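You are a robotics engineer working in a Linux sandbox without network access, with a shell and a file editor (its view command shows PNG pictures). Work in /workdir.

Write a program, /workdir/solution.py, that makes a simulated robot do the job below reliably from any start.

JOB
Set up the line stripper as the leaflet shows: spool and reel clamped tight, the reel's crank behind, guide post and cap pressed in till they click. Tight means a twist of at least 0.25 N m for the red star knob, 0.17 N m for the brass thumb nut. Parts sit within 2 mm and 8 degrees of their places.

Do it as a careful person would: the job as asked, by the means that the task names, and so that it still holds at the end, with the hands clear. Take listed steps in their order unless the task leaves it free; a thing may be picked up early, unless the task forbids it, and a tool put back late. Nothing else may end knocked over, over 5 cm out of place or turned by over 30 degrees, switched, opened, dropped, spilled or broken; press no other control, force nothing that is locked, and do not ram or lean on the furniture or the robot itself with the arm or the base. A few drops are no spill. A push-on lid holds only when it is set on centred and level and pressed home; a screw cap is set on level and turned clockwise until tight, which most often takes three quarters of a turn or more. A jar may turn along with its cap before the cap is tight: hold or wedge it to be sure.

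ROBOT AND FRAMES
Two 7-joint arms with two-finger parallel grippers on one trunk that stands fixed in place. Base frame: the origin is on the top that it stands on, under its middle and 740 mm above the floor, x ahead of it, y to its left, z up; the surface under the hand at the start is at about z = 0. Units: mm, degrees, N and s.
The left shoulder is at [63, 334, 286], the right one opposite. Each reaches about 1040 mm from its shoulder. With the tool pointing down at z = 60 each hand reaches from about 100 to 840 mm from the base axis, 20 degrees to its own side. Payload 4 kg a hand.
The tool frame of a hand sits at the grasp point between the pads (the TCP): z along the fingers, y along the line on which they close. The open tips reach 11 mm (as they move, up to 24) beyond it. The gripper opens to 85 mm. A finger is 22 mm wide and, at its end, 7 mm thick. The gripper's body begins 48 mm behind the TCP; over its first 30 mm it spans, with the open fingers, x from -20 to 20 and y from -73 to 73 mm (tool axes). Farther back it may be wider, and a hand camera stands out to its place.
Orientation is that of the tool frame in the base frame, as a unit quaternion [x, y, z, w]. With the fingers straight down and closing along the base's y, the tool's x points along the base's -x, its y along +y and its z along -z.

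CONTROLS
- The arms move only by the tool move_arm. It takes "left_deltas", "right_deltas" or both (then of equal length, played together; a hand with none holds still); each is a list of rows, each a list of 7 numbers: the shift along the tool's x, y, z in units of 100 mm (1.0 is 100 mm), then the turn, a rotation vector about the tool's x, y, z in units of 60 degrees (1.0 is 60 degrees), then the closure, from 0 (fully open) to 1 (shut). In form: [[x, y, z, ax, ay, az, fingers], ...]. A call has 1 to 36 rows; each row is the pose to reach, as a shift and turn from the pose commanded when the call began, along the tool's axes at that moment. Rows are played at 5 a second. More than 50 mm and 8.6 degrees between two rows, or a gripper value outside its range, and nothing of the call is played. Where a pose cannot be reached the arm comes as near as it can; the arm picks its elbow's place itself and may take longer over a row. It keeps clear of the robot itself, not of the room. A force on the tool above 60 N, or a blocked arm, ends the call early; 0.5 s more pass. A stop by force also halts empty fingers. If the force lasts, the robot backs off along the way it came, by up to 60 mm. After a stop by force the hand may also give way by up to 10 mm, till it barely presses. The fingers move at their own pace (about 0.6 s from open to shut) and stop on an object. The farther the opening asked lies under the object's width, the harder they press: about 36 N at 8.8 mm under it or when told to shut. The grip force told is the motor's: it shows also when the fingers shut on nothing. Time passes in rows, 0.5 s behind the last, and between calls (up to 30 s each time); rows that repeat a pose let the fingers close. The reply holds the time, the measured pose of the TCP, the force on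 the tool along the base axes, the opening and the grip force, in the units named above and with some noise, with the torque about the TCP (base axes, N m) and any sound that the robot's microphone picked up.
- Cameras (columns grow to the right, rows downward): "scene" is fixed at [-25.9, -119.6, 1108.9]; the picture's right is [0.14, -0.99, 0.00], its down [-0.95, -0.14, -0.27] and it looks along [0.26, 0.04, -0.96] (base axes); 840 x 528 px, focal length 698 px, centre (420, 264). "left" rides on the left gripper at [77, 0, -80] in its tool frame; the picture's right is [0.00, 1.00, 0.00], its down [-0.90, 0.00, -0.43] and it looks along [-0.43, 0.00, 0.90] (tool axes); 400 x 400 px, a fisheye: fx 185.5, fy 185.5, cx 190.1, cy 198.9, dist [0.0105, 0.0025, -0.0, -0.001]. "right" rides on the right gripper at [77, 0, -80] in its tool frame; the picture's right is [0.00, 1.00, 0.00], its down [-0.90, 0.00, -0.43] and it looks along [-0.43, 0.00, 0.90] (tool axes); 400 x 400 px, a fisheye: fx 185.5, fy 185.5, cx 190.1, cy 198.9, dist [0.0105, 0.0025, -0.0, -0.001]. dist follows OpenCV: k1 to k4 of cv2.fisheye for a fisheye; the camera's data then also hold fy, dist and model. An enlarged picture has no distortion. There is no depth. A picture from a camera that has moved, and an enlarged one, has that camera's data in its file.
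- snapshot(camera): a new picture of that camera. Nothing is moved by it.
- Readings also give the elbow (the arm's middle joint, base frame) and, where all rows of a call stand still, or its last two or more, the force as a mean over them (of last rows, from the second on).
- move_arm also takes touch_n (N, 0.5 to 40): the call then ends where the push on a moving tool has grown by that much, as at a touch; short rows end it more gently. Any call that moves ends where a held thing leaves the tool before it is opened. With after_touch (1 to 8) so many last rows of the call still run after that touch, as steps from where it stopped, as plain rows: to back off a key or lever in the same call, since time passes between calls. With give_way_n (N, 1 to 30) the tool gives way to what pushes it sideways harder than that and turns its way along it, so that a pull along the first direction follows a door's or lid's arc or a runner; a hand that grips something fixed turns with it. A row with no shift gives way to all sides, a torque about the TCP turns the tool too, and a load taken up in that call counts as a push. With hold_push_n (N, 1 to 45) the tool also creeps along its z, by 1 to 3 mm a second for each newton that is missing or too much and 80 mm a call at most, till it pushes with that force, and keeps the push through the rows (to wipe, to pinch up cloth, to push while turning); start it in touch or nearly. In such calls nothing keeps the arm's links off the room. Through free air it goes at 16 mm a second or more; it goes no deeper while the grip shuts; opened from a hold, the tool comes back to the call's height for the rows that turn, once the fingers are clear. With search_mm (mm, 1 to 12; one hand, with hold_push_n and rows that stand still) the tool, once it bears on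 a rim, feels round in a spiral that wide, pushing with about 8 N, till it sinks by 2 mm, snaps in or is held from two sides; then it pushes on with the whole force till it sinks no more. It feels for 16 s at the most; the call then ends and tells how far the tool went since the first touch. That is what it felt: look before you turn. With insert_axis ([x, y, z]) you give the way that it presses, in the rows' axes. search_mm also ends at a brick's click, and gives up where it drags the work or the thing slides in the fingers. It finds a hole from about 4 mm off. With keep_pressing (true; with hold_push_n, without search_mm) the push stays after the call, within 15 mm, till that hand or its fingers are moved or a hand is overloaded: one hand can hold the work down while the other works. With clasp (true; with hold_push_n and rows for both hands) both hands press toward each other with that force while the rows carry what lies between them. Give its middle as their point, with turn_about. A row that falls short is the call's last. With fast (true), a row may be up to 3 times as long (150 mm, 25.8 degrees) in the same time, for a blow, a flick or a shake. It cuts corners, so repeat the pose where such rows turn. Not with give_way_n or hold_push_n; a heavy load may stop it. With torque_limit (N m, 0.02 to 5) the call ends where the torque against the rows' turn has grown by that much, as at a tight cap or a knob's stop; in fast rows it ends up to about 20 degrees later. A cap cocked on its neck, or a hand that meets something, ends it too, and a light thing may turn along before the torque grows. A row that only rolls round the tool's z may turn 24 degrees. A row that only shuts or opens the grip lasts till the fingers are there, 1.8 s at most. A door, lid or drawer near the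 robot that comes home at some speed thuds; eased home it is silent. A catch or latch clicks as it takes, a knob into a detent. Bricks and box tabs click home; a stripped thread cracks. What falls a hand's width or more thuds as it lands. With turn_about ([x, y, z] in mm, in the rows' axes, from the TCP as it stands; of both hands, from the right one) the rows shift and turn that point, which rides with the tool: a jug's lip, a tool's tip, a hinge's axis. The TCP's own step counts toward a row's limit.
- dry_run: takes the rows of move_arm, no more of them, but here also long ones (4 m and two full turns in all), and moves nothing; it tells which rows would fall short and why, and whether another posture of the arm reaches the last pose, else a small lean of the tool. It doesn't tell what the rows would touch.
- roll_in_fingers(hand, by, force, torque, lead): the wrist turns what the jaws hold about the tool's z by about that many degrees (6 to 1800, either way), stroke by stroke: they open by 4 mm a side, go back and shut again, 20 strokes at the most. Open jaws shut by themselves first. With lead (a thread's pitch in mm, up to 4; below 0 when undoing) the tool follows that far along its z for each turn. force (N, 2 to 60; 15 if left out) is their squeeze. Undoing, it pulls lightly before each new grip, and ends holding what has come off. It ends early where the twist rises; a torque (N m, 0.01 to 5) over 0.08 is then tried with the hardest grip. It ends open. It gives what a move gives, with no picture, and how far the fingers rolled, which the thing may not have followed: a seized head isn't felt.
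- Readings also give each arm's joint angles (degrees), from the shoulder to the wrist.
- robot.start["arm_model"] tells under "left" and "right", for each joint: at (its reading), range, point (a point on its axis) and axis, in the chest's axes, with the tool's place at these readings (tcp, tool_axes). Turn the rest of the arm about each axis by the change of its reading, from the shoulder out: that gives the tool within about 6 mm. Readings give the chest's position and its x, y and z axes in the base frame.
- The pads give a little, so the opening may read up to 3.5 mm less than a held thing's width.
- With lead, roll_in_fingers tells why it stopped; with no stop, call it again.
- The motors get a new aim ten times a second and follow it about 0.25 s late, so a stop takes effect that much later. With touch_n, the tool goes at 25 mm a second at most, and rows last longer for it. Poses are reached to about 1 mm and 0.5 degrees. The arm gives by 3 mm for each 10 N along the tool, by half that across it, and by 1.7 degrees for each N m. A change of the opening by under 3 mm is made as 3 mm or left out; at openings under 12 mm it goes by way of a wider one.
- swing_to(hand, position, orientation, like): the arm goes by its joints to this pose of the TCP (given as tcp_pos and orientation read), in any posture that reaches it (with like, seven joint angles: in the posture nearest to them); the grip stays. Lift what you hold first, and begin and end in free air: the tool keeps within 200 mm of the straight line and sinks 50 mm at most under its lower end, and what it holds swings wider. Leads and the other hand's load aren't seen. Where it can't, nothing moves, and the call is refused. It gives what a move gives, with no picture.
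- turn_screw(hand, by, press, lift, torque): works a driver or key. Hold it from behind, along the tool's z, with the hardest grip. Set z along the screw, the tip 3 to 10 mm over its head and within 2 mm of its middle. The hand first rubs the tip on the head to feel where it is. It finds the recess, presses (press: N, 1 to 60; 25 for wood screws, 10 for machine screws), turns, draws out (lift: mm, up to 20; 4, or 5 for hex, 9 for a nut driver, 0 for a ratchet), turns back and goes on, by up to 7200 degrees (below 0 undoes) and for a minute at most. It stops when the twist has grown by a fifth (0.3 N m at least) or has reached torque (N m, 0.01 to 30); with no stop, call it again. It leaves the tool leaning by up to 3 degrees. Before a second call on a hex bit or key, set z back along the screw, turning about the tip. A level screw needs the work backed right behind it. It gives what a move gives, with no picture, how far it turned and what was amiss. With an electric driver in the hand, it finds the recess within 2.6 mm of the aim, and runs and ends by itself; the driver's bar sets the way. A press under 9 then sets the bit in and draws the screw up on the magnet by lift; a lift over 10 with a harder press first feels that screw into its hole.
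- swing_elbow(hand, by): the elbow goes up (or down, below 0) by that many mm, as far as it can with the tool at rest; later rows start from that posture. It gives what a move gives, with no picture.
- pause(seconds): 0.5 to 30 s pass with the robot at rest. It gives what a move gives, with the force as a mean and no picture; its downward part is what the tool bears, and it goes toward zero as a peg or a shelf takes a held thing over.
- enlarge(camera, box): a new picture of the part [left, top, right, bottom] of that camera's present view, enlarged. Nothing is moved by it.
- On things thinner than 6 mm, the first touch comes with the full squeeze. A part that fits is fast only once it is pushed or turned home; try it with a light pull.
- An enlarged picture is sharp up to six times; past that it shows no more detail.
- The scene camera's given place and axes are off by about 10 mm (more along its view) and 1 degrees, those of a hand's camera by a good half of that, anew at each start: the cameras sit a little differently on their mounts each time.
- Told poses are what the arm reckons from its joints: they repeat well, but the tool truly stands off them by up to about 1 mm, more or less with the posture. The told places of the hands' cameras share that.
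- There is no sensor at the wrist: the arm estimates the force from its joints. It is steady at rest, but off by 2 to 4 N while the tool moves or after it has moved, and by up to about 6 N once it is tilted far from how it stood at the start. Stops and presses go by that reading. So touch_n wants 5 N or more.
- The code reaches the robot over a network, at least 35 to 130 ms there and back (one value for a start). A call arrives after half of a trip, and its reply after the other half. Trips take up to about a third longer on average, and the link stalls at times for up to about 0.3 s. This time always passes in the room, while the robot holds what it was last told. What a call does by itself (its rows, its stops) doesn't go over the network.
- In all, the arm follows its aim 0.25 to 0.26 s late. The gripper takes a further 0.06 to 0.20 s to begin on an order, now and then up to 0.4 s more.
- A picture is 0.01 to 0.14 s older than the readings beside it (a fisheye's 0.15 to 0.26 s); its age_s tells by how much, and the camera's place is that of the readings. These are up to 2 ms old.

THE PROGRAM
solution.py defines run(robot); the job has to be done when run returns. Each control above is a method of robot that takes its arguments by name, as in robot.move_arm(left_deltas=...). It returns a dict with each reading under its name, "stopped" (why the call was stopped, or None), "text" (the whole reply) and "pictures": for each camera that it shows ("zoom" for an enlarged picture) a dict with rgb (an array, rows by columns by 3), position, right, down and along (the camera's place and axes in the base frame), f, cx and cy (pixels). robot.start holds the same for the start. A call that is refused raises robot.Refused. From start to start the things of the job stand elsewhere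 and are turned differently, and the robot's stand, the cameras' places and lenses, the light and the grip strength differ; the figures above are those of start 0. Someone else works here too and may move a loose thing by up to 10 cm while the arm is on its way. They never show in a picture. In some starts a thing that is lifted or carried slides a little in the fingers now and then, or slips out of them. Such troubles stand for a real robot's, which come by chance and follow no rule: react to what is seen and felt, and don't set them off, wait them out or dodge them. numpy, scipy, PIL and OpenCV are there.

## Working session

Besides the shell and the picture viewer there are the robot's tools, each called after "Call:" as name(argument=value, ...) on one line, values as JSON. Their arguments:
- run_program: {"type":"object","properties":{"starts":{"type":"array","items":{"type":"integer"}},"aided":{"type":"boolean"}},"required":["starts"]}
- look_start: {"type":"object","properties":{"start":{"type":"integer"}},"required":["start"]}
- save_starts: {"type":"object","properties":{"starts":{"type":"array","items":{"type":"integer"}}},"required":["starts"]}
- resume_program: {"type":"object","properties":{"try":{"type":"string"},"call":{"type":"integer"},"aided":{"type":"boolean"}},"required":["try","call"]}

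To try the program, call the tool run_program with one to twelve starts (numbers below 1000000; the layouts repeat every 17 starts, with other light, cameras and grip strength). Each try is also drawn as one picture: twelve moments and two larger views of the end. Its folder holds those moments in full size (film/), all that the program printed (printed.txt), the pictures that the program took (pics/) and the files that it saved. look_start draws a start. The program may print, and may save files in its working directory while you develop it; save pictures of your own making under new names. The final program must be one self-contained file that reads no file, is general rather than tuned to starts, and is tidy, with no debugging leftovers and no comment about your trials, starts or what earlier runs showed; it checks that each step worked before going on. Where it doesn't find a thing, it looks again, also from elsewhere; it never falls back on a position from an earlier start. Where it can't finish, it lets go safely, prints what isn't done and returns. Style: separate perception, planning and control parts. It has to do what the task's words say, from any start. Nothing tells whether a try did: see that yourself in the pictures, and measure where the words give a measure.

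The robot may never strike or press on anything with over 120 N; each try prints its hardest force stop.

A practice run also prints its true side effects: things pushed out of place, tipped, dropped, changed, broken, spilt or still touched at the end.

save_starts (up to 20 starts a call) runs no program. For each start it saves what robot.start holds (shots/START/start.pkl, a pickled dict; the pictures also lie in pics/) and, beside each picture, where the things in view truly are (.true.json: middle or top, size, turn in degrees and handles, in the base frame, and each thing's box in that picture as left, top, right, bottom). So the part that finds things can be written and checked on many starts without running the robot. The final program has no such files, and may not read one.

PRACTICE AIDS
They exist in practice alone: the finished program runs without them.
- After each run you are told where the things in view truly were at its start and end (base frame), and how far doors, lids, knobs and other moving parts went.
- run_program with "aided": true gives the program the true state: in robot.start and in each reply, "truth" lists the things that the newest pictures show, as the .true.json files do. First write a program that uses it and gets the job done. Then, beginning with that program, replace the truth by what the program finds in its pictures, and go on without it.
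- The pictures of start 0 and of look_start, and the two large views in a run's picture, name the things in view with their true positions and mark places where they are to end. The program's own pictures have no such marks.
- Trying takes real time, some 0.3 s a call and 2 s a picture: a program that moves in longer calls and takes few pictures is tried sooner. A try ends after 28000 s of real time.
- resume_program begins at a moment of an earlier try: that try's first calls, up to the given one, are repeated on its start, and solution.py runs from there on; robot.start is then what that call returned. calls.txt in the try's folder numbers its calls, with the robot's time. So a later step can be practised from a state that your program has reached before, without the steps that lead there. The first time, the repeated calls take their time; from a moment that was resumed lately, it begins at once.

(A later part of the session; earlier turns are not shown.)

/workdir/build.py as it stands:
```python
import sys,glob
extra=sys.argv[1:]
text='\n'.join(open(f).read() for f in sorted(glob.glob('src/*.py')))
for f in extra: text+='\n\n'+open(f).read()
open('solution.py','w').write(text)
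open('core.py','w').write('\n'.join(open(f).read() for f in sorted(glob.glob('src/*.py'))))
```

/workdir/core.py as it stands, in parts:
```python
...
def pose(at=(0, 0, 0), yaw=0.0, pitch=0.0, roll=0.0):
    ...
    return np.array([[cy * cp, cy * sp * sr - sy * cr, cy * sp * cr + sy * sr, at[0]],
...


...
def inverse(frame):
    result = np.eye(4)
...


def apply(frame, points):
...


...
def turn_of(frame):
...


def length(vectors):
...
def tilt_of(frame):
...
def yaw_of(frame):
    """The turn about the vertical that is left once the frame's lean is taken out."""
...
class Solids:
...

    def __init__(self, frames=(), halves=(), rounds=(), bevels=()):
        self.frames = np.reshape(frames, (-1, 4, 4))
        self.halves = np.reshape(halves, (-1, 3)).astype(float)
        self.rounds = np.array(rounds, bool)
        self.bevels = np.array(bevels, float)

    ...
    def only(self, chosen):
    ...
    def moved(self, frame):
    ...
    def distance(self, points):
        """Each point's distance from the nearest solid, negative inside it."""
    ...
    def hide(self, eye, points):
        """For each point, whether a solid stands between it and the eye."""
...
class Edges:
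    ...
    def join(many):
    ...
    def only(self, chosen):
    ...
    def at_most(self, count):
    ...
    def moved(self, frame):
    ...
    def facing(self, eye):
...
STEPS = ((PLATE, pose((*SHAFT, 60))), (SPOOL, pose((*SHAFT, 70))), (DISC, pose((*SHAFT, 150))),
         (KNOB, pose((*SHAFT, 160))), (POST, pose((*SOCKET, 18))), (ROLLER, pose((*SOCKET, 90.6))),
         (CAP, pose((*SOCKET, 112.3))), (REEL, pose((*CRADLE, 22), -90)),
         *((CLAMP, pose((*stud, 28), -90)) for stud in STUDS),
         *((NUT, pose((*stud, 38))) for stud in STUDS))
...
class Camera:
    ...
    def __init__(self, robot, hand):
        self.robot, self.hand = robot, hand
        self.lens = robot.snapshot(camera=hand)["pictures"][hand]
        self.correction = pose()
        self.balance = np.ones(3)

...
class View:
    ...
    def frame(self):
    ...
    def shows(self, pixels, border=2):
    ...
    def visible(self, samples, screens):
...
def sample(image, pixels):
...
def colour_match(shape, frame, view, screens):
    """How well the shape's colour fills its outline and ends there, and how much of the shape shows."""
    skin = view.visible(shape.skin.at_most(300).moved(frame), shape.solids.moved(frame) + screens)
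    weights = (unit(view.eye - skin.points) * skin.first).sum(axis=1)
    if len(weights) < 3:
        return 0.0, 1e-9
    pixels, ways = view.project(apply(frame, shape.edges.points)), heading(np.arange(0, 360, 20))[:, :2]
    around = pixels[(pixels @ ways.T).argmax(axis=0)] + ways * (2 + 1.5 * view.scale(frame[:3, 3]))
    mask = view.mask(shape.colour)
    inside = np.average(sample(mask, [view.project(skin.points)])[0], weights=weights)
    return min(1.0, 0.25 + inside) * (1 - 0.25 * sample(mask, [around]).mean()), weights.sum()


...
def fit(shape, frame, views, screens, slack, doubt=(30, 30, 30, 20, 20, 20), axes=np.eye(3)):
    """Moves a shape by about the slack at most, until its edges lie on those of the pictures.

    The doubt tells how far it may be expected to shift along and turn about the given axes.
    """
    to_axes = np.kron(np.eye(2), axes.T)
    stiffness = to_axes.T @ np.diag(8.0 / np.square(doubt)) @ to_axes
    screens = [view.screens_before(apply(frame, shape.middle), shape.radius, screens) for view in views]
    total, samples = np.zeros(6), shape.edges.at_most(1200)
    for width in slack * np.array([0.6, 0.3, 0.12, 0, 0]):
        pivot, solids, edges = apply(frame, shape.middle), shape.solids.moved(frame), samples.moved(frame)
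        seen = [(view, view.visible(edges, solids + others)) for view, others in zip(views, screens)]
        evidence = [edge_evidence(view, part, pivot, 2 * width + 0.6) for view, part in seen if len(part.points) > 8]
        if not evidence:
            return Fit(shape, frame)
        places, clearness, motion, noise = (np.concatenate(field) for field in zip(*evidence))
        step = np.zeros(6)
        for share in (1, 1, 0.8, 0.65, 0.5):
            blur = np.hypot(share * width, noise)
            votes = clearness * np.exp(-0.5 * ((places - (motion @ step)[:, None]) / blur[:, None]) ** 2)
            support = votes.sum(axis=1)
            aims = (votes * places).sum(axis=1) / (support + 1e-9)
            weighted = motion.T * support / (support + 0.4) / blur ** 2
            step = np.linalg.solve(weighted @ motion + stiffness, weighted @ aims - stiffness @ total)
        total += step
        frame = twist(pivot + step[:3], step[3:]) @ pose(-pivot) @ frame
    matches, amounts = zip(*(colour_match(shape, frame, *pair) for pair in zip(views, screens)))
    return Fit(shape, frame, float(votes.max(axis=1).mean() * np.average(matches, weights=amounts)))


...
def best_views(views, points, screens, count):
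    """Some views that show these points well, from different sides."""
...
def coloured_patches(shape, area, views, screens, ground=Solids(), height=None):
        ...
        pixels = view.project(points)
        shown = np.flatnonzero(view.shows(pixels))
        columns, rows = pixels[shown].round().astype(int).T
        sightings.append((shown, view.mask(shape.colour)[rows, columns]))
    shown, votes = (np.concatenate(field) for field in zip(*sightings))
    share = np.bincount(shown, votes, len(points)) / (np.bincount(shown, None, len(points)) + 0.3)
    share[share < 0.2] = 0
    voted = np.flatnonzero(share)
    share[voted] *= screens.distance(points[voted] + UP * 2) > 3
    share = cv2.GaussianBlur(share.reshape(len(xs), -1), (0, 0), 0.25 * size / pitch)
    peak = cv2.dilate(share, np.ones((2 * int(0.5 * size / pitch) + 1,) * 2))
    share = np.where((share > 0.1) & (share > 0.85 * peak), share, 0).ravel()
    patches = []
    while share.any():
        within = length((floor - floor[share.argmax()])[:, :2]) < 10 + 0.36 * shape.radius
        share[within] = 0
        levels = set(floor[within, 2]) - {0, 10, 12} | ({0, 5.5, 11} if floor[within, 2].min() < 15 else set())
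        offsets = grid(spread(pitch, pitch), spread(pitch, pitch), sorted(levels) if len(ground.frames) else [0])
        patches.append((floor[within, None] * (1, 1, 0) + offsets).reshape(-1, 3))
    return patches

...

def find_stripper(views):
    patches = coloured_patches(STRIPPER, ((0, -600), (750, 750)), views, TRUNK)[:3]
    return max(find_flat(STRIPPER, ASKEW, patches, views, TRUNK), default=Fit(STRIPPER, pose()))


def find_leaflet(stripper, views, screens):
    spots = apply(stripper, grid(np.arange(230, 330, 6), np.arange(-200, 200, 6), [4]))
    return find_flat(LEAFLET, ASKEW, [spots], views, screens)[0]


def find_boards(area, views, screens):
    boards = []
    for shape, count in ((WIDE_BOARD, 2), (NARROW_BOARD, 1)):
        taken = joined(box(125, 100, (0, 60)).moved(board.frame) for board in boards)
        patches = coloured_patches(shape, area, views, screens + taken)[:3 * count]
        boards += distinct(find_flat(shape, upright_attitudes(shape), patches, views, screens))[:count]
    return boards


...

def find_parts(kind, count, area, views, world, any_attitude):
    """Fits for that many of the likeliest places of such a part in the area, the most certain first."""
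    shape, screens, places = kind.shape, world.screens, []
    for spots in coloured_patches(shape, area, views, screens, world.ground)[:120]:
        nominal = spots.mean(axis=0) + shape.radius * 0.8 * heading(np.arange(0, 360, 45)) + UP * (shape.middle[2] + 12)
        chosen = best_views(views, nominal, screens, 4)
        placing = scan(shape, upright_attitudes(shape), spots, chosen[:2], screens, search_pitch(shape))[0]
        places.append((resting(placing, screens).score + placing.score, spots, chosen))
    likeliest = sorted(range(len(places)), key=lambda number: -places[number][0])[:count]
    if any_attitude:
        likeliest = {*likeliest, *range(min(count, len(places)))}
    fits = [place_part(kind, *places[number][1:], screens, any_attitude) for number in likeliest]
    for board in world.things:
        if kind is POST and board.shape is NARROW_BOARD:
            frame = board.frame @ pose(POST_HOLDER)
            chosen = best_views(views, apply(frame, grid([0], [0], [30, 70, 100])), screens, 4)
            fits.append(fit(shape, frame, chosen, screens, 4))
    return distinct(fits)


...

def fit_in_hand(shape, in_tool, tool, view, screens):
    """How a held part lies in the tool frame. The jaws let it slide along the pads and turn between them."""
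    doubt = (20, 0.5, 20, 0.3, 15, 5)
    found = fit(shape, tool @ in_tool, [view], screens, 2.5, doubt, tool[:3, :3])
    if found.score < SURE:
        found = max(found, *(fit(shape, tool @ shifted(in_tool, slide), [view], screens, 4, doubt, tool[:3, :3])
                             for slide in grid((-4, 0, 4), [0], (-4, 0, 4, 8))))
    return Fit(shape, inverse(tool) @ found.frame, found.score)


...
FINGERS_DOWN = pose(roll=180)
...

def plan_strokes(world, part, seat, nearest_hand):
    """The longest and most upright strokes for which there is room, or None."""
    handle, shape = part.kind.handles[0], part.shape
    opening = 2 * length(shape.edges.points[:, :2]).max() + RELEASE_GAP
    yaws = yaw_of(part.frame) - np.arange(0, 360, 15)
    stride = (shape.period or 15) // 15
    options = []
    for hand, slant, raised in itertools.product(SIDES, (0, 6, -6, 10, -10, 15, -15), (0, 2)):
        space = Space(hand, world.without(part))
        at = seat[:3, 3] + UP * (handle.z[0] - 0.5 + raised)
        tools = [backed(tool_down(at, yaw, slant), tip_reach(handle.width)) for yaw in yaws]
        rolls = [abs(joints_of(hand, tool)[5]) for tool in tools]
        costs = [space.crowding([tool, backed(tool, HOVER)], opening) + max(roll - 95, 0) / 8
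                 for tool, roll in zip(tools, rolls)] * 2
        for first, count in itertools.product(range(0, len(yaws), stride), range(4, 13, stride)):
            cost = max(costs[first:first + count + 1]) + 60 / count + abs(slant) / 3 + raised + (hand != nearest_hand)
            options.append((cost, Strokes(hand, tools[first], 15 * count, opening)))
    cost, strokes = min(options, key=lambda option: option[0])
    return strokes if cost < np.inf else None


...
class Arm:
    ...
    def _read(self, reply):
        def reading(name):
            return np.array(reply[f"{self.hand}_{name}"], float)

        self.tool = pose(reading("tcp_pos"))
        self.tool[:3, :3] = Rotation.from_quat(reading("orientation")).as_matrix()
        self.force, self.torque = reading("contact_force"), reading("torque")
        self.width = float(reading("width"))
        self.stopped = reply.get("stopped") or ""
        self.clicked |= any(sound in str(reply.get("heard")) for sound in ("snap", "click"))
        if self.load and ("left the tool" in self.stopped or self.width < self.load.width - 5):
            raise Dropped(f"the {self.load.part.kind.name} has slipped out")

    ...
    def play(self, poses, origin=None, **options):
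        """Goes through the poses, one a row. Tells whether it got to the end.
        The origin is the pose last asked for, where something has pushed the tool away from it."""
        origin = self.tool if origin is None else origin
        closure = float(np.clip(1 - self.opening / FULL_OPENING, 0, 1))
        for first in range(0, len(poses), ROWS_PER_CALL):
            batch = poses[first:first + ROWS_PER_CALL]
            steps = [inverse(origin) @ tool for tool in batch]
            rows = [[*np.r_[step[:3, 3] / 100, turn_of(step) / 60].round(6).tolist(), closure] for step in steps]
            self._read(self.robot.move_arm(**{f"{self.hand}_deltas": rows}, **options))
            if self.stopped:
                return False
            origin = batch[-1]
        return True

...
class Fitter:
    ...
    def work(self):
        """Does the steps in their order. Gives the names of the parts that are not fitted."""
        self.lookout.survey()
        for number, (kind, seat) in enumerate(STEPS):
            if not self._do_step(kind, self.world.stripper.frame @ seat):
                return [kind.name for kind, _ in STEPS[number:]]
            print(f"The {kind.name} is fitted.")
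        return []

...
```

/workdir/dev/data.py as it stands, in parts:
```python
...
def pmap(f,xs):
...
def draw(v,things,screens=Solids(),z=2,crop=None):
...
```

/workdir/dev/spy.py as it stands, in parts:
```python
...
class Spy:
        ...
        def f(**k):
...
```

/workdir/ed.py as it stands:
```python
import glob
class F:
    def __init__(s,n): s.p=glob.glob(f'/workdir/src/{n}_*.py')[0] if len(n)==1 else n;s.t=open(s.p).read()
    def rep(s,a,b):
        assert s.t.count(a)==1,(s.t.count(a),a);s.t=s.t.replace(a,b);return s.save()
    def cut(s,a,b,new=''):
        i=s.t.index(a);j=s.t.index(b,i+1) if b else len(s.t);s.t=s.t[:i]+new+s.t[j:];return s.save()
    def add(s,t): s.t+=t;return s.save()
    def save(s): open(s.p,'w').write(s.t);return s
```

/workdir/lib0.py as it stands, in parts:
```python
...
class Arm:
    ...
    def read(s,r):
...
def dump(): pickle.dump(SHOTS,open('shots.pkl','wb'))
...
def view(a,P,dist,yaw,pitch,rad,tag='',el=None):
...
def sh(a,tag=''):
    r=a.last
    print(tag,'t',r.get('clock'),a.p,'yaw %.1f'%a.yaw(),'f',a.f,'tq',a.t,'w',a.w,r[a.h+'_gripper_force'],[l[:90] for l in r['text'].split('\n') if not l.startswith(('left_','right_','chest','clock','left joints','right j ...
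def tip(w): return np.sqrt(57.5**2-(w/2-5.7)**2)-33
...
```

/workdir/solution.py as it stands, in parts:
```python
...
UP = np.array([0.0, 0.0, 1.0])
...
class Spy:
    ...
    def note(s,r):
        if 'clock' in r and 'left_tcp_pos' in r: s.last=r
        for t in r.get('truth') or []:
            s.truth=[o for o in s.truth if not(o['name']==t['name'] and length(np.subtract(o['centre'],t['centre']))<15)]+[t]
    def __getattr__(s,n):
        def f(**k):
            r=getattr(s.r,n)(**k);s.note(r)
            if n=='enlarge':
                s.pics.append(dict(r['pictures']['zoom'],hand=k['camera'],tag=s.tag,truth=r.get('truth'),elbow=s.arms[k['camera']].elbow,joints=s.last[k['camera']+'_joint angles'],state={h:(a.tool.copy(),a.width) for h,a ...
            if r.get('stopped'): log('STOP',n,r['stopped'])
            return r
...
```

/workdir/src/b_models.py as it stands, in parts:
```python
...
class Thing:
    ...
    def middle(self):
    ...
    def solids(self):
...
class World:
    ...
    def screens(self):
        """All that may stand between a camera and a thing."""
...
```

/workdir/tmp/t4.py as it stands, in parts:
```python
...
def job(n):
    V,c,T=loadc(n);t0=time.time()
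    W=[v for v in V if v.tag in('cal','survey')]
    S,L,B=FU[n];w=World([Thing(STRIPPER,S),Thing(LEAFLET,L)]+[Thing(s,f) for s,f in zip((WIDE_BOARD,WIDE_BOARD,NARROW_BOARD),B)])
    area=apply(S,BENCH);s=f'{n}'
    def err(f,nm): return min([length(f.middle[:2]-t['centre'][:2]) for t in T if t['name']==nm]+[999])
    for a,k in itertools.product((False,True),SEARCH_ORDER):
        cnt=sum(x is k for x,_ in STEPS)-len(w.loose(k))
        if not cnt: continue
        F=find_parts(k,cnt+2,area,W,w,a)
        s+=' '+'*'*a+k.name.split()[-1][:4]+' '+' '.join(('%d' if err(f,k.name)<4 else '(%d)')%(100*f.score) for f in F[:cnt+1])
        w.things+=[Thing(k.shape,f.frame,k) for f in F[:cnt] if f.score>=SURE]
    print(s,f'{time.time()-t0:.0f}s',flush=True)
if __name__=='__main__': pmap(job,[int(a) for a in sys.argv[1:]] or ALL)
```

```bash
cd /workdir && cat > tmp/e.py <<'E'
from ed import F
d=F('d')
d.rep("    share[voted] *= screens.distance(points[voted] + UP * 2) > 3\n","    share[voted] *= ~screens.hide(points[voted] + UP * 300, points[voted] + UP * 5)\n")
d.cut("    share = cv2.GaussianBlur(share.reshape","    patches = []",'''    share, around = (cv2.GaussianBlur(share.reshape(len(xs), -1), (0, 0), blur * size / pitch) for blur in (0.25, 0.8))
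    peak = cv2.dilate(share, np.ones((2 * int(0.5 * size / pitch) + 1,) * 2))
    share = np.where((share > 0.1) & (share > 0.8 * peak), np.maximum(share - around, 0) + 0.1 * share, 0).ravel()
''')
d.rep('''    """How well the shape's colour fills its outline and ends there, and how much of the shape shows."""
    skin = view.visible(shape.skin.at_most(300).moved(frame), shape.solids.moved(frame) + screens)
''','''    """How well the shape's colour fills its outline and ends there, and what share of the shape shows."""
    front = shape.skin.at_most(300).moved(frame).facing(view.eye)
    front = front.only(~shape.solids.moved(frame).hide(view.eye, front.points))
    skin = view.visible(front, screens)
''').rep("(1 - 0.25 * sample(mask, [around]).mean()), weights.sum()","(1 - 0.25 * sample(mask, [around]).mean()), len(weights) / len(front.points)")
d.rep("    return Fit(shape, frame, float(votes.max(axis=1).mean() * np.average(matches, weights=amounts)))","    in_sight = min(1.0, 1.7 * max(shares))\n    return Fit(shape, frame, float(votes.max(axis=1).mean() * np.average(matches, weights=shares) * in_sight))").rep("matches, amounts =","matches, shares =")
d.rep("world.ground)[:120]","world.ground)[:150]")
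t=F('tmp/t4.py')
t.rep("        w.things+=","        ims+=[np.hstack([draw(v,[(k.shape,f.frame)],w.screens,3,130) for v in (best_views(W,f.middle[None],w.screens,2)*2)[:2]]) for f in F[:cnt] if err(f,k.name)>4 and f.score>.17]\n        w.things+=").rep("s=f'{n}'","s=f'{n}';ims=[]").rep("flush=True)","flush=True);return ims").rep("pmap(job,[int(a) for a in sys.argv[1:]] or ALL)","save(sum(pmap(job,[int(a) for a in sys.argv[1:]] or ALL),[]),5)")
E
PYTHONPATH=. python3 tmp/e.py;timeout 570 ./py tmp/t4.py 0 1 2 4 6 11 15 5
```

```text
0 reel 52 spoo 67 post 53 (0) knob 56 cap 47 (0) plat 59 disc 57 (22) clam 64 57 (13) nut 69 56 (16) roll (15) (6) *roll 52 (18) 37s
1 reel 57 spoo 56 (7) post 57 (20) knob 54 cap 50 (0) plat 45 disc 43 (3) clam 68 63 (17) nut 71 60 (30) roll 56 (16) *disc 44 (13) 40s
2 reel 53 spoo 69 (0) post 54 (19) knob 65 cap 53 plat 63 (0) disc 60 (0) clam 66 60 (19) nut 65 62 (30) roll 53 (8) 29s
6 reel 59 spoo 65 (2) post 53 (15) knob 54 cap 59 (0) plat 59 disc 62 (10) clam 60 58 (17) nut 64 60 (8) roll 52 (14) 30s
5 reel 53 spoo 44 (10) post 48 (20) knob 47 cap 48 (0) plat 31 (0) disc 26 (11) clam 54 53 (48) nut 60 57 (27) roll 15 (12) *spoo 44 (10) *plat 31 (18) *disc 26 (13) *roll 39 (12) 90s
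multiprocessing.pool.RemoteTraceback: 
"""
Traceback (most recent call last):
 File "/workdir/tmp/t4.py", line 14, in job
 ims+=[np.hstack([draw(v,[(k.shape,f.frame)],w.screens,3,130) for v in (best_views(W,f.middle[None],w.screens,2)*2)[:2]]) for f in F[:cnt] if err(f,k.name)>4 and f.score>.17]
ValueError: need at least one array to concatenate
"""
The above exception was the direct cause of the following exception:
Traceback (most recent call last):
 File "/workdir/tmp/t4.py", line 17, in <module>
 if __name__=='__main__': save(sum(pmap(job,[int(a) for a in sys.argv[1:]] or ALL),[]),5)
 File "/workdir/dev/data.py", line 26, in pmap
 with Pool(2) as p: return p.map(f,xs,1)
ValueError: need at least one array to concatenate
```

View /workdir/tmp/a.png

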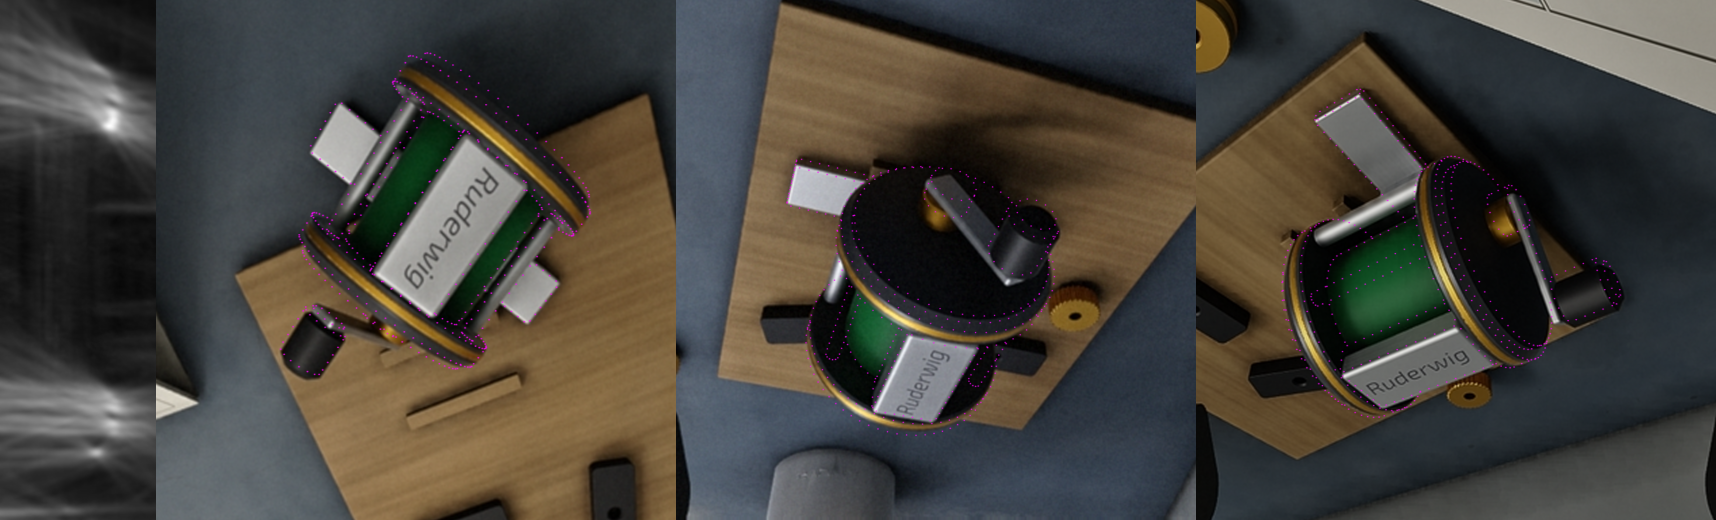

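```bash
cd /workdir && cat > dev/spy.py <<'E'
import pickle,time,traceback,sys
_LOG=open('log.txt','w');_R=[None]
np.set_printoptions(precision=1,suppress=True,linewidth=250)
def log(*a):
    t=_R[0].last['clock'] if _R[0] else 0
    _LOG.write(' '.join(('%.0f '%t+' '.join('%.2f'%x if isinstance(x,float) else str(x) for x in a)).split(' ')).replace('[ ','[').replace('  ',' ').replace('  ',' ').replace('[ ','[')+'\n');_LOG.flush()
def print(*a): log('P',*a)
def fs(F,s=None): return f"{(apply(F,s.middle) if s else F[:3,3])} y{yaw_of(F):.1f} t{tilt_of(F):.1f}"
class Spy:
    def __init__(s,robot): s.r=robot;s.pics=[];s.start=robot.start;s.Refused=robot.Refused;s.last=robot.start;s.n=0;s.truth=[];s.arms={};s.events=[]
    def __getattr__(s,n):
        def f(**k):
            s.n+=1
            try: r=getattr(s.r,n)(**k)
            except s.Refused as e: log('!REFUSED',s.n,n,e,k if n!='move_arm' else '');raise
            if 'clock' in r and 'left_tcp_pos' in r: s.last=r
            if n=='enlarge':
                z=r['pictures']['zoom'];s.truth=r.get('truth') or []
                s.pics.append(dict(z,rgb=None,call=s.n,hand=k['camera'],truth=r.get('truth'),state={h:(a.tool.copy(),a.width) for h,a in s.arms.items()}));z['call']=s.n
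            elif n!='snapshot' and n!='dry_run':
                h=k.get('hand') or ('left' if 'left_deltas' in k else 'right');g=lambda x:np.array(r[h+'_'+x])
                T=pose(g('tcp_pos'));T[:3,:3]=Rotation.from_quat(g('orientation')).as_matrix()
                who=[x.name for x in traceback.extract_stack()[:-1] if x.name not in('play','rest')][-2:]
                log('c%d'%s.n,h[0],'.'.join(who),len(k.get(h+'_deltas',[])),fs(T@FINGERS_DOWN),'f',g('contact_force').round(),'tq %.2f'%g('torque')[2],'w%.1f g%.0f'%(g('width'),g('gripper_force')),'q3 %.0f'%g('joint angles')[2],'HEARD '+str(r['heard']) if r.get('heard') else '','STOP '+r['stopped'][:100].replace('; the commanded pose is now the measured one','') if r.get('stopped') else '')
            return r
        return f
def _wrap(owner,name,after):
    d=owner is None;f=globals()[name] if d else getattr(owner,name)
    def g(*a,**k):
        t=time.process_time();r=f(*a,**k)
        try: after(r,time.process_time()-t,*a)
        except Exception: log(traceback.format_exc())
        return r
    globals().__setitem__(name,g) if d else setattr(owner,name,g)
def _truth(name,p):
    c=[t for t in _R[0].truth if t['name']==name]
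    if not c: return ''
    t=min(c,key=lambda t:length(t['centre']-p));return f"truth {np.array(t['centre'])} y{t['yaw']} t{t['tilt']}"
_NAMES={id(v):k for k,v in list(globals().items()) if isinstance(v,(Shape,Kind))}
def _w(world): return [(_NAMES[id(t.kind or t.shape)],t.frame,t.fitted) for t in world.things]
def _refit(r,t,kind,frame,views,world):
    log('F',kind.name,fs(r.frame,r.shape),'s',r.score,_truth(kind.name,r.middle),[v.call for v in views]);_R[0].events.append(('refit',kind.name,frame,[v.call for v in views],_w(world),r.frame,r.score))
def _hand(r,t,shape,in_tool,tool,view,screens):
    k=[k for k,_ in STEPS if k.shape is shape][0]
    log('H',k.name,'d',r.middle-apply(in_tool,shape.middle),turn_of(r.frame@inverse(in_tool)),'s',r.score,'at',apply(tool,r.middle),_truth(k.name,apply(tool,r.middle)),view.call);_R[0].events.append(('hand',k.name,tool@in_tool,[view.call],tool,tool@r.frame,r.score))
_wrap(None,'refit',_refit);_wrap(None,'fit_in_hand',_hand)
_wrap(None,'find_parts',lambda r,t,k,*a:log('S',k.name,'%.0fs'%t,*[f'{f.middle.round()} {f.score:.2f}' for f in r[:4]]))
_wrap(None,'find_stripper',lambda r,t,*a:log('S stripper',fs(r.frame),r.score))
_wrap(None,'find_leaflet',lambda r,t,*a:log('S leaflet',fs(r.frame),r.score))
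_wrap(None,'find_boards',lambda r,t,*a:log('S boards',*[f'{f.middle.round()} {f.score:.2f}' for f in r]))
_wrap(None,'plan_strokes',lambda r,t,*a:log('T strokes',r and (r.hand,fs(r.start@FINGERS_DOWN),r.sweep)))
_wrap(TransferPlanner,'to',lambda r,t,s,g:log('T',s.part.kind.name,'%.0fs'%t,r and f"{r.hand} {r.cost:.0f} o{r.opening} {fs(s.frame@r.grasp@FINGERS_DOWN)} -> {fs(r.goal@r.grasp@FINGERS_DOWN)}"))
_wrap(Arm,'__init__',lambda r,t,s,robot,h:robot.arms.__setitem__(h,s))
_wrap(View,'__init__',lambda r,t,s,p,*a:setattr(s,'call',p['call']))
_wrap(Lookout,'confirm',lambda r,t,s,p,v:log('C',r,fs(p.frame,p.shape)))
def _dump(*a):
    R=_R[0];pickle.dump(dict(pics=R.pics,events=R.events,cams={h:(a.camera.correction,a.camera.balance) for h,a in R.arms.items()}),open('run.pkl','wb'))
def _state(r,t,s,*a):
    _R[0].events.append(('state',_R[0].n,_w(s.world),s.rig.arm.hand));log('STATE',_R[0].n);_dump()
_wrap(Fitter,'_do_step',_state);_wrap(Lookout,'survey',_state)
_run=run
def run(robot):
    _R[0]=Spy(robot);t0=time.time();log('wall',time.strftime('%X'))
    try: _run(_R[0])
    except Exception: log('!EXC',traceback.format_exc())
    _dump();log('P wall',time.strftime('%X'),time.time()-t0)
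E
python3 build.py dev/spy.py && python3 -c "
import os;os.chdir('tmp');exec(open('../solution.py').read())" && python3 -m pyflakes core.py 2>&1 | head
```

```text
python3.13: No module named pyflakes
```

Call:
run_program(starts=[10,1,6], aided=true)

```text
start 10: the program ran to its end; ended at 965 s after 592 calls; force stops 2, the hardest at 71 N; side effects: none; picture: runs/017_start10/film.png
truly, at the start (base frame, mm): silver drive plate middle [386.0, 283.0, 12.0], turned 36.0 degrees; cream take-up spool middle [408.0, 403.0, 50.0], turned 9.0 degrees; black clamp disc middle [263.0, 534.0, 15.0], turned -147.0 degrees; brass guide roller middle [578.0, 367.0, 10.0], turned 39.0 degrees; small braid reel middle [459.0, -263.0, 59.0], turned -86.0 degrees; black foot clamp middle [353.0, -241.0, 15.0], turned -86.0 degrees; black foot clamp middle [347.0, -345.0, 15.0], turned -85.0 degrees; red star knob middle [106.0, 506.0, 8.0], turned -163.0 degrees; steel guide post middle [417.0, 172.0, 65.0], turned -86.0 degrees; blue roller cap middle [442.0, -70.0, 8.0], turned -151.0 degrees; brass thumb nut middle [187.0, -214.0, 7.0], turned 89.0 degrees; brass thumb nut middle [407.0, -129.0, 7.0], turned 156.0 degrees; leaflet middle [587.0, 94.0, 133.0], turned -88.0 degrees; parts board middle [398.0, -287.0, 8.0], turned -86.0 degrees; parts board middle [422.0, 102.0, 15.0], turned -86.0 degrees
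truly, at the end (base frame, mm): silver drive plate middle [285.0, 255.0, 65.0], turned 90.0 degrees; cream take-up spool middle [285.0, 255.0, 110.0], turned -1.0 degrees; black clamp disc middle [285.0, 255.0, 155.0], turned 108.0 degrees; brass guide roller middle [578.0, 367.0, 10.0], turned 39.0 degrees; small braid reel middle [459.0, -263.0, 59.0], turned -86.0 degrees; black foot clamp middle [353.0, -241.0, 15.0], turned -86.0 degrees; black foot clamp middle [347.0, -345.0, 15.0], turned -85.0 degrees; red star knob middle [285.0, 255.0, 177.0], turned 90.0 degrees; steel guide post middle [417.0, 172.0, 65.0], turned -86.0 degrees; blue roller cap middle [442.0, -70.0, 8.0], turned -151.0 degrees; brass thumb nut middle [187.0, -214.0, 7.0], turned 89.0 degrees; brass thumb nut middle [407.0, -129.0, 7.0], turned 156.0 degrees; parts board middle [398.0, -287.0, 8.0], turned -86.0 degrees; parts board middle [360.0, 460.0, 5.0], turned -90.0 degrees; rinse bottle middle [413.0, 790.0, 52.0], turned -90.0 degrees

start 1: the program ran to its end; ended at 544 s after 268 calls; force stops 9, the hardest at 93 N; side effects: strip knob is still touched; picture: runs/017_start1/film.png
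truly, at the start (base frame, mm): silver drive plate middle [170.0, 388.0, 5.0], turned -46.0 degrees; cream take-up spool middle [455.0, 438.0, 50.0], turned -2.0 degrees; black clamp disc middle [78.0, 506.0, 5.0], turned 41.0 degrees; brass guide roller middle [440.0, 234.0, 10.0], turned 68.0 degrees; small braid reel middle [453.0, -232.0, 59.0], turned -58.0 degrees; black foot clamp middle [350.0, -263.0, 15.0], turned -58.0 degrees; black foot clamp middle [413.0, -339.0, 15.0], turned 125.0 degrees; red star knob middle [303.0, 419.0, 18.0], turned 167.0 degrees; steel guide post middle [415.0, 145.0, 65.0], turned -91.0 degrees; blue roller cap middle [408.0, 4.0, 18.0], turned -71.0 degrees; brass thumb nut middle [184.0, 96.0, 7.0], turned -94.0 degrees; brass thumb nut middle [162.0, -291.0, 7.0], turned -96.0 degrees; leaflet middle [594.0, 100.0, 133.0], turned -90.0 degrees; parts board middle [413.0, 75.0, 15.0], turned -91.0 degrees; parts board middle [377.0, 507.0, 5.0], turned -98.0 degrees; parts board middle [410.0, -282.0, 8.0], turned -58.0 degrees
truly, at the end (base frame, mm): silver drive plate middle [285.0, 255.0, 65.0], turned 0.0 degrees; cream take-up spool middle [285.0, 255.0, 110.0], turned 0.0 degrees; black clamp disc middle [285.0, 255.0, 155.0], turned 64.0 degrees; brass guide roller middle [440.0, 234.0, 10.0], turned 68.0 degrees; small braid reel middle [453.0, -232.0, 59.0], turned -58.0 degrees; black foot clamp middle [350.0, -263.0, 15.0], turned -58.0 degrees; black foot clamp middle [413.0, -339.0, 15.0], turned 125.0 degrees; red star knob middle [285.0, 255.0, 177.0], turned 30.0 degrees; steel guide post middle [415.0, 145.0, 65.0], turned -91.0 degrees; blue roller cap middle [408.0, 4.0, 18.0], turned -71.0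 degrees; brass thumb nut middle [184.0, 96.0, 7.0], turned -94.0 degrees; brass thumb nut middle [162.0, -291.0, 7.0], turned -96.0 degrees; parts board middle [413.0, 75.0, 15.0], turned -91.0 degrees; parts board middle [377.0, 507.0, 5.0], turned -98.0 degrees; leaflet middle [594.0, 100.0, 133.0], turned -90.0 degrees; parts board middle [410.0, -282.0, 8.0], turned -58.0 degrees

start 6: the program ran to its end; ended at 56 s after 34 calls; force stops 0; side effects: none; picture: runs/017_start6/film.png
truly, at the start (base frame, mm): silver drive plate middle [65.0, 119.0, 5.0], turned 83.0 degrees; cream take-up spool middle [374.0, 477.0, 50.0], turned -154.0 degrees; black clamp disc middle [312.0, 627.0, 15.0], turned -66.0 degrees; brass guide roller middle [256.0, 146.0, 22.0], turned 11.0 degrees; small braid reel middle [427.0, -220.0, 59.0], turned -83.0 degrees; black foot clamp middle [326.0, -230.0, 15.0], turned 143.0 degrees; black foot clamp middle [346.0, -312.0, 15.0], turned 103.0 degrees; red star knob middle [138.0, 512.0, 8.0], turned 87.0 degrees; steel guide post middle [385.0, 232.0, 65.0], turned -90.0 degrees; blue roller cap middle [388.0, 62.0, 18.0], turned 101.0 degrees; brass thumb nut middle [373.0, -17.0, 7.0], turned -43.0 degrees; brass thumb nut middle [275.0, -93.0, 7.0], turned 104.0 degrees; leaflet middle [538.0, 148.0, 133.0], turned -93.0 degrees; parts board middle [384.0, 162.0, 15.0], turned -90.0 degrees; parts board middle [368.0, -247.0, 8.0], turned -83.0 degrees
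truly, at the end (base frame, mm): silver drive plate middle [65.0, 119.0, 5.0], turned 83.0 degrees; cream take-up spool middle [374.0, 477.0, 50.0], turned -154.0 degrees; black clamp disc middle [312.0, 627.0, 15.0], turned -66.0 degrees; brass guide roller middle [256.0, 146.0, 22.0], turned 11.0 degrees; small braid reel middle [427.0, -220.0, 59.0], turned -83.0 degrees; black foot clamp middle [326.0, -230.0, 15.0], turned 143.0 degrees; black foot clamp middle [346.0, -312.0, 15.0], turned 103.0 degrees; red star knob middle [138.0, 512.0, 8.0], turned 87.0 degrees; steel guide post middle [385.0, 232.0, 65.0], turned -90.0 degrees; blue roller cap middle [388.0, 62.0, 18.0], turned 101.0 degrees; brass thumb nut middle [373.0, -17.0, 7.0], turned -43.0 degrees; brass thumb nut middle [275.0, -93.0, 7.0], turned 104.0 degrees; parts board middle [368.0, -247.0, 8.0], turned -83.0 degrees; leaflet middle [538.0, 148.0, 133.0], turned -93.0 degrees; parts board middle [384.0, 162.0, 15.0], turned -90.0 degrees
```

```bash
cd /workdir; tail -12 runs/017_start6/log.txt | cut -c1-200; grep -v "go.swing\|go.follow" runs/017_start1/log.txt | cut -c1-190 | head -110
```

```text
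       ~^^^^^^^^
 File "solution.py", line 1870, in survey
 rig.go(tool)
 ~~~~~~^^^^^^
 File "solution.py", line 1722, in go
 arm.swing(stop)
 ~~~~~~~~~^^^^^^
 File "solution.py", line 1684, in swing
 raise Trouble(f"the {self.hand} arm has met something")
<run_path>.Trouble: the right arm has met something

56 P wall 02:12:49 52.66
0 wall 02:11:57
7 c3 l spread_out.swing 0 [349.6 280.2 419.9] y-0.2 t0.2 f [1. -0. 0.] tq -0.11 w85.1 g0 q3 -0 
16 c4 r spread_out.swing 0 [350. -279.3 420.1] y0.1 t0.3 f [-0. -0. 0.] tq 0.05 w85.1 g0 q3 5 
83 S stripper [285.2 99.7 -0. ] y0.1 t0.0 0.52
83 S leaflet [593.8 99.9 -0. ] y0.1 t0.0 0.73
92 c53 l spread_out.swing 0 [349.7 559.8 420. ] y0.0 t0.1 f [2. -1. 1.] tq -0.02 w85.1 g0 q3 5 
94 c54 r spread_out.swing 0 [350. -361. 419.4] y0.0 t0.3 f [2. -0. -2.] tq -0.01 w85.1 g0 q3 6 
124 S stripper [285.4 99.9 -0. ] y0.0 t0.0 0.55
124 S leaflet [594. 99.5 -0. ] y0.0 t0.0 0.70
124 S boards [411. -281. 5.] 0.60 [377. 506. 5.] 0.39 [413. 74. 15.] 0.61
124 S small braid reel 2s [454. -232. 59.] 0.56
124 S cream take-up spool 1s [455. 438. 49.] 0.56 [654. 74. 39.] 0.04
124 S steel guide post 1s [415. 144. 63.] 0.50 [689. 213. 60.] 0.18 [685. 247. 58.] 0.15
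124 S red star knob 1s [303. 419. 17.] 0.49
124 S blue roller cap 1s [409. 4. 17.] 0.55 [692. 51. 4.] 0.02
124 S silver drive plate 5s [169. 388. 4.] 0.50
124 S black clamp disc 2s [78. 505. 5.] 0.42 [-119. -93. 18.] 0.17
124 S black foot clamp 21s [350. -263. 14.] 0.68 [413. -339. 15.] 0.65 [-113. -95. 6.] 0.24
124 S brass thumb nut 2s [162. -292. 6.] 0.65 [184. 95. 6.] 0.60 [440. 236. 12.] 0.32 [415. 141. 16.] 0.12
124 S brass guide roller 2s [441. 234. 9.] 0.54 [191. 96. 11.] 0.10 [164. -298. 6.] 0.04
124 S black clamp disc 12s [79. 505. 5.] 0.43 [-119. -93. 18.] 0.17 [266. 61. 37.] 0.15 [3. -66. 24.] 0.09
124 S black clamp disc 12s [-106. -400. 43.] 0.53 [79. 505. 5.] 0.43 [-119. -93. 18.] 0.17 [266. 61. 37.] 0.15
156 P the right arm has no free way
156 P the right arm has no free way
156 P the right arm has no free way
156 F black clamp disc [-106. -399.9 42.8] y90.0 t89.4 s 0.00 truth [78. 506. 5.] y41.0 t0 []
178 F black clamp disc [77.8 506.1 5. ] y10.9 t0.0 s 0.73 truth [78. 506. 5.] y41.0 t0 [86, 89, 91]
178 STATE 91
183 F silver drive plate [169.4 388.4 5. ] y44.0 t0.0 s 0.75 truth [170. 388. 5.] y-46.0 t0 [93, 95]
183 T silver drive plate 2s left 31 o70 [173.7 388.3 24.5] y-1.0 t30.0 -> [288.3 257.9 84.5] y45.0 t30.0
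186 c96 l _take.set_opening 1 [166.5 386.9 165.2] y20.0 t20.0 f [-2. -0. -4.] tq -0.09 w70.3 g0 q3 -2 
188 C True [169.4 388.5 5. ] y43.9 t0.0
193 c99 l reach_down.feel 21 [173.7 388.9 25.1] y-1.2 t29.8 f [0. -2. 2.] tq -0.28 w70.3 g0 q3 2 
194 c100 l grip.reach_down 1 [174.7 388.9 23.9] y-1.3 t30.1 f [-0. -2. 1.] tq -0.19 w70.3 g0 q3 2 
196 c101 l grip.set_opening 2 [174.2 388.5 23.9] y-1.3 t30.1 f [-0. -2. 1.] tq -0.24 w55.9 g39 q3 2 
196 H silver drive plate d [0.9 -0.7 -0.6] [-0. 0.2 0.1] s 0.72 at [169.9 389.3 5. ] truth [170. 389. 5.] y-46.0 t0 102
198 c103 l _take.follow 5 [174. 388.4 49.1] y-1.3 t30.0 f [0. -0. -3.] tq -0.29 w55.9 g39 q3 1 
204 H silver drive plate d [-0.1 -0.3 0.1] [-0. -0.1 -0.2] s 0.74 at [284.4 255.6 195.9] truth [285. 255. 196.] y0.0 t0 107
206 c108 l _put.follow 3 [289.3 259.5 205.3] y45.1 t29.9 f [-2. -2. 2.] tq 0.01 w55.9 g39 q3 1 
213 c109 l lower.feel 36 [287.9 257.7 133. ] y45.2 t30.3 f [-1. -1. 1.] tq 0.02 w55.9 g38 q3 0 
218 c110 l lower.feel 24 [287.7 258.3 83.8] y45.2 t30.2 f [0. -1. 2.] tq -0.14 w55.9 g39 q3 -1 STOP stopped in row 20 (left hand): the force on the tool changed by as much as was asked; the 
219 c111 l _put.ease 1 [287.8 258. 85.9] y45.2 t30.2 f [-1. -0. -1.] tq 0.00 w55.9 g38 q3 -1 
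220 c112 l let_go.set_opening 2 [287.8 258. 85.9] y45.2 t30.2 f [-1. -0. 0.] tq 0.00 w62.7 g0 q3 -1 
228 F silver drive plate [284.7 255.6 64.7] y90.6 t0.4 s 0.62 truth [285. 255. 65.] y0.0 t0 [116, 118]
228 STATE 118
228 P The silver drive plate is fitted.
233 F cream take-up spool [454.5 439.6 52. ] y-2.0 t0.0 s 0.58 truth [455. 438. 50.] y-2.0 t0 [120, 122]
233 T cream take-up spool 1s left 15 o48 [454.5 439.6 106.9] y-92.0 t0.0 -> [285.3 254.9 164.9] y-90.0 t0.0
236 c123 l _take.set_opening 1 [470. 525. 207.6] y80.1 t19.9 f [-0. -2. 1.] tq 0.12 w47.9 g0 q3 2 
244 C True [454.7 439.5 52. ] y-1.9 t0.0
249 c126 l reach_down.feel 21 [454.3 439.5 106.8] y-92.1 t0.1 f [2. -1. 2.] tq 0.07 w47.9 g0 q3 -1 
250 c127 l grip.reach_down 1 [454.3 439.5 106.9] y-91.6 t0.4 f [2. 0. 0.] tq 0.05 w47.9 g0 q3 -2 
251 c128 l grip.set_opening 2 [454.3 439.6 107. ] y-91.6 t0.4 f [2. 0. 0.] tq 0.06 w33.8 g39 q3 -2 
251 H cream take-up spool d [0.9 -0.6 2.9] [-0.1 0. -0.3] s 0.66 at [455.1 438.4 49.2] truth [455. 438. 50.] y-2.0 t0 129
253 c130 l _take.follow 5 [454.9 439.9 132. ] y-91.6 t0.5 f [2. 1. -2.] tq -0.12 w33.8 g39 q3 -2 
257 H cream take-up spool d [-0.1 -0.4 0.1] [-0.1 0. -0. ] s 0.57 at [285.9 257. 227.6] truth [285. 257. 229.] y0.0 t1 133
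259 c134 l _put.follow 3 [285.8 257.2 276. ] y-89.8 t0.3 f [0. -3. 0.] tq 0.10 w33.8 g39 q3 -2 
267 c135 l lower.feel 36 [285.4 257.2 205.5] y-90.0 t0.3 f [1. -2. 2.] tq 0.09 w33.8 g39 q3 -2 
270 c136 l lower.feel 22 [285.3 256.8 166.9] y-90.0 t0.3 f [1. -0. 3.] tq 0.04 w33.8 g39 q3 -2 STOP stopped in row 16 (left hand): the force on the tool changed by as much as was asked; the 
271 c137 l _put.ease 1 [285.3 256.6 167.9] y-90.0 t0.4 f [1. -5. -0.] tq 0.04 w33.8 g40 q3 -2 
273 c138 l let_go.set_opening 2 [285.1 256.5 167.7] y-90.0 t0.3 f [2. -2. 1.] tq 0.03 w40.7 g0 q3 -2 
281 F cream take-up spool [285.2 255.2 96. ] y-108.1 t180.0 s 0.52 truth [285. 255. 110.] y0.0 t0 [141, 143]
281 T cream take-up spool 0s None
281 P Trying again: there is no way to take the cream take-up spool.
290 F cream take-up spool [285.2 254.8 109.7] y0.9 t0.1 s 0.57 truth [285. 255. 110.] y0.0 t0 [145, 147]
290 STATE 147
290 P The cream take-up spool is fitted.
304 F black clamp disc [77.7 505.9 5. ] y14.5 t0.0 s 0.63 truth [78. 506. 5.] y41.0 t0 [150, 152]
304 T black clamp disc 1s left 24 o70 [77.1 504.9 23.9] y59.5 t15.0 -> [285.3 253.7 173.9] y90.0 t15.0
307 c153 l _take.set_opening 1 [81.3 525.3 134.4] y80.1 t0.2 f [1. -0. 1.] tq 0.08 w69.9 g0 q3 5 
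309 C True [77.4 505.7 5. ] y21.1 t0.0
314 c156 l reach_down.feel 21 [76.5 504.5 23.8] y66.3 t15.0 f [1. 1. 1.] tq -0.04 w69.9 g0 q3 3 
315 c157 l grip.reach_down 1 [77.5 504.8 24.2] y66.3 t15.0 f [-1. -1. 1.] tq -0.09 w69.9 g0 q3 3 
316 c158 l grip.set_opening 2 [77.4 504.8 24.2] y66.3 t15.0 f [-1. -1. 1.] tq -0.07 w55.9 g39 q3 3 
316 H black clamp disc d [-0. -0.7 0.3] [-0. 0.4 0.4] s 0.67 at [77. 505.7 4.7] truth [78. 506. 5.] y41.0 t0 159
318 c160 l _take.follow 5 [77.4 504.7 48.7] y66.3 t15.0 f [0. 0. 0.] tq 0.01 w55.9 g39 q3 2 
328 H black clamp disc d [-0.9 -0. 0.8] [0. -0.4 -0.2] s 0.70 at [284.4 253.6 195.4] truth [285. 255. 196.] y64.0 t0 165
329 c166 l _put.follow 3 [285.3 254. 205.4] y90.0 t15.3 f [-1. 1. 2.] tq 0.06 w55.9 g39 q3 -3 
335 c167 l lower.feel 31 [285. 254. 174.1] y89.9 t14.5 f [-2. 1. 2.] tq -0.12 w55.9 g39 q3 -4 STOP stopped in row 28 (left hand): the force on the tool changed by as much as was asked; the c
336 c168 l _put.ease 1 [285.5 254.1 176.1] y89.9 t14.5 f [-3. -1. 1.] tq -0.10 w55.9 g39 q3 -4 
337 c169 l let_go.set_opening 2 [285.5 254. 176.1] y89.9 t14.5 f [-2. -1. 1.] tq -0.11 w63.1 g0 q3 -4 
344 F black clamp disc [284.7 255. 154.8] y44.0 t0.3 s 0.69 truth [285. 255. 155.] y64.0 t0 [172, 174]
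344 STATE 174
344 P The black clamp disc is fitted.
353 F red star knob [302.1 419.3 20. ] y-13.3 t0.0 s 0.70 truth [303. 419. 18.] y167.0 t0 [178, 180]
353 T red star knob 1s left 15 o53.5 [302.1 419.3 38.5] y46.7 t0.0 -> [285.3 254.9 195.5] y0.0 t0.0
356 c181 l _take.set_opening 1 [273.7 469.3 129.1] y119.8 t20.0 f [-1. -2. 0.] tq 0.14 w53.2 g0 q3 3 
358 C True [302.1 419.5 20. ] y-13.5 t0.0
363 c184 l reach_down.feel 21 [302. 419.9 38.9] y46.9 t0.1 f [2. -1. 3.] tq -0.05 w53.2 g0 q3 1 
364 c185 l grip.reach_down 1 [301.2 419.7 37.6] y46.4 t0.5 f [-0. -0. 0.] tq -0.02 w53.2 g0 q3 -0 
365 c186 l grip.set_opening 2 [301.9 419.5 38.7] y46.4 t0.5 f [-1. 0. 2.] tq -0.01 w39.5 g39 q3 -0 
365 H red star knob d [-0.6 -0.5 5.3] [0. 0.5 -0.2] s 0.68 at [301.6 419.6 15.8] truth [303. 420. 18.] y167.0 t0 187
367 c188 l _take.follow 5 [301.6 419.2 63.1] y46.4 t0.5 f [-0. -1. -2.] tq -0.15 w39.5 g39 q3 -0 
371 H red star knob d [-0.7 -0.2 0.8] [0. 0.1 -0.5] s 0.66 at [280.4 255.6 193. ] truth [282. 255. 196.] y120.0 t1 191
372 c192 l _put.follow 3 [281.3 254.9 206.3] y-0.0 t0.4 f [-1. -2. -0.] tq -0.08 w39.5 g38 q3 -4 
375 c193 l lower.feel 18 [282.8 255.1 198.1] y-0.0 t0.5 f [1. 2. 2.] tq -0.05 w39.5 g39 q3 -4 STOP stopped in row 9 (left hand): the force on the tool changed by as much as was asked; the co
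376 c194 l insert.ease 1 [281.6 254.8 200.3] y0.0 t0.2 f [0. -2. 2.] tq -0.16 w39.5 g38 q3 -4 
393 c195 l _put.insert 2 [282.3 255.2 200. ] y-0.5 t1.6 f [-0. -4. 10.] tq -0.05 w39.5 g39 q3 -4 
394 c196 l insert.ease 1 [282.3 255.1 200.1] y-0.5 t1.8 f [1. -4. 5.] tq -0.03 w39.5 g39 q3 -4 
396 c197 l lower.feel 14 [282.1 255.2 200.1] y-0.6 t1.6 f [0. -2. 2.] tq -0.03 w39.5 g39 q3 -4 STOP stopped in row 6 (left hand): the force on the tool changed by as much as was asked; the c
396 c198 l insert.ease 1 [282.2 255. 202.4] y-0.6 t2.1 f [1. -0. -1.] tq -0.08 w39.5 g39 q3 -4 
414 c199 l _put.insert 2 [282.1 255.6 200. ] y-1.4 t1.7 f [3. -5. 8.] tq -0.13 w39.5 g39 q3 -4 
414 c200 l insert.ease 1 [281.9 255.7 200.1] y-1.4 t1.7 f [4. -5. 3.] tq -0.11 w39.5 g38 q3 -4 
416 c201 l lower.feel 14 [281.6 255.5 200.1] y-1.3 t1.5 f [3. -2. 1.] tq -0.16 w39.5 g39 q3 -4 STOP stopped in row 6 (left hand): the force on the tool changed by as much as was asked; the c
417 c202 l insert.ease 1 [278.7 257.8 202.1] y-1.1 t2.1 f [-1. -0. 2.] tq -0.10 w39.5 g39 q3 -4 
434 c203 l _put.insert 2 [279.3 254.8 201.2] y-0.9 t1.2 f [8. 1. 9.] tq 0.00 w39.5 g39 q3 -5 
435 c204 l insert.ease 1 [279.3 254.7 201.3] y-0.9 t1.2 f [8. 2. 5.] tq 0.00 w39.5 g39 q3 -5 
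437 c205 l lower.feel 15 [279.3 254.9 201.3] y-1.0 t1.3 f [2. -1. 1.] tq -0.03 w39.5 g39 q3 -5 STOP stopped in row 6 (left hand): the force on the tool changed by as much as was asked; the c
438 c206 l insert.ease 1 [279.2 254.8 203.1] y-1.0 t1.3 f [1. -2. 0.] tq -0.04 w39.5 g39 q3 -5 
455 c207 l _put.insert 2 [279.3 256.3 201.1] y-0.3 t1.6 f [3. -14. 7.] tq 0.00 w39.5 g39 q3 -4 
```

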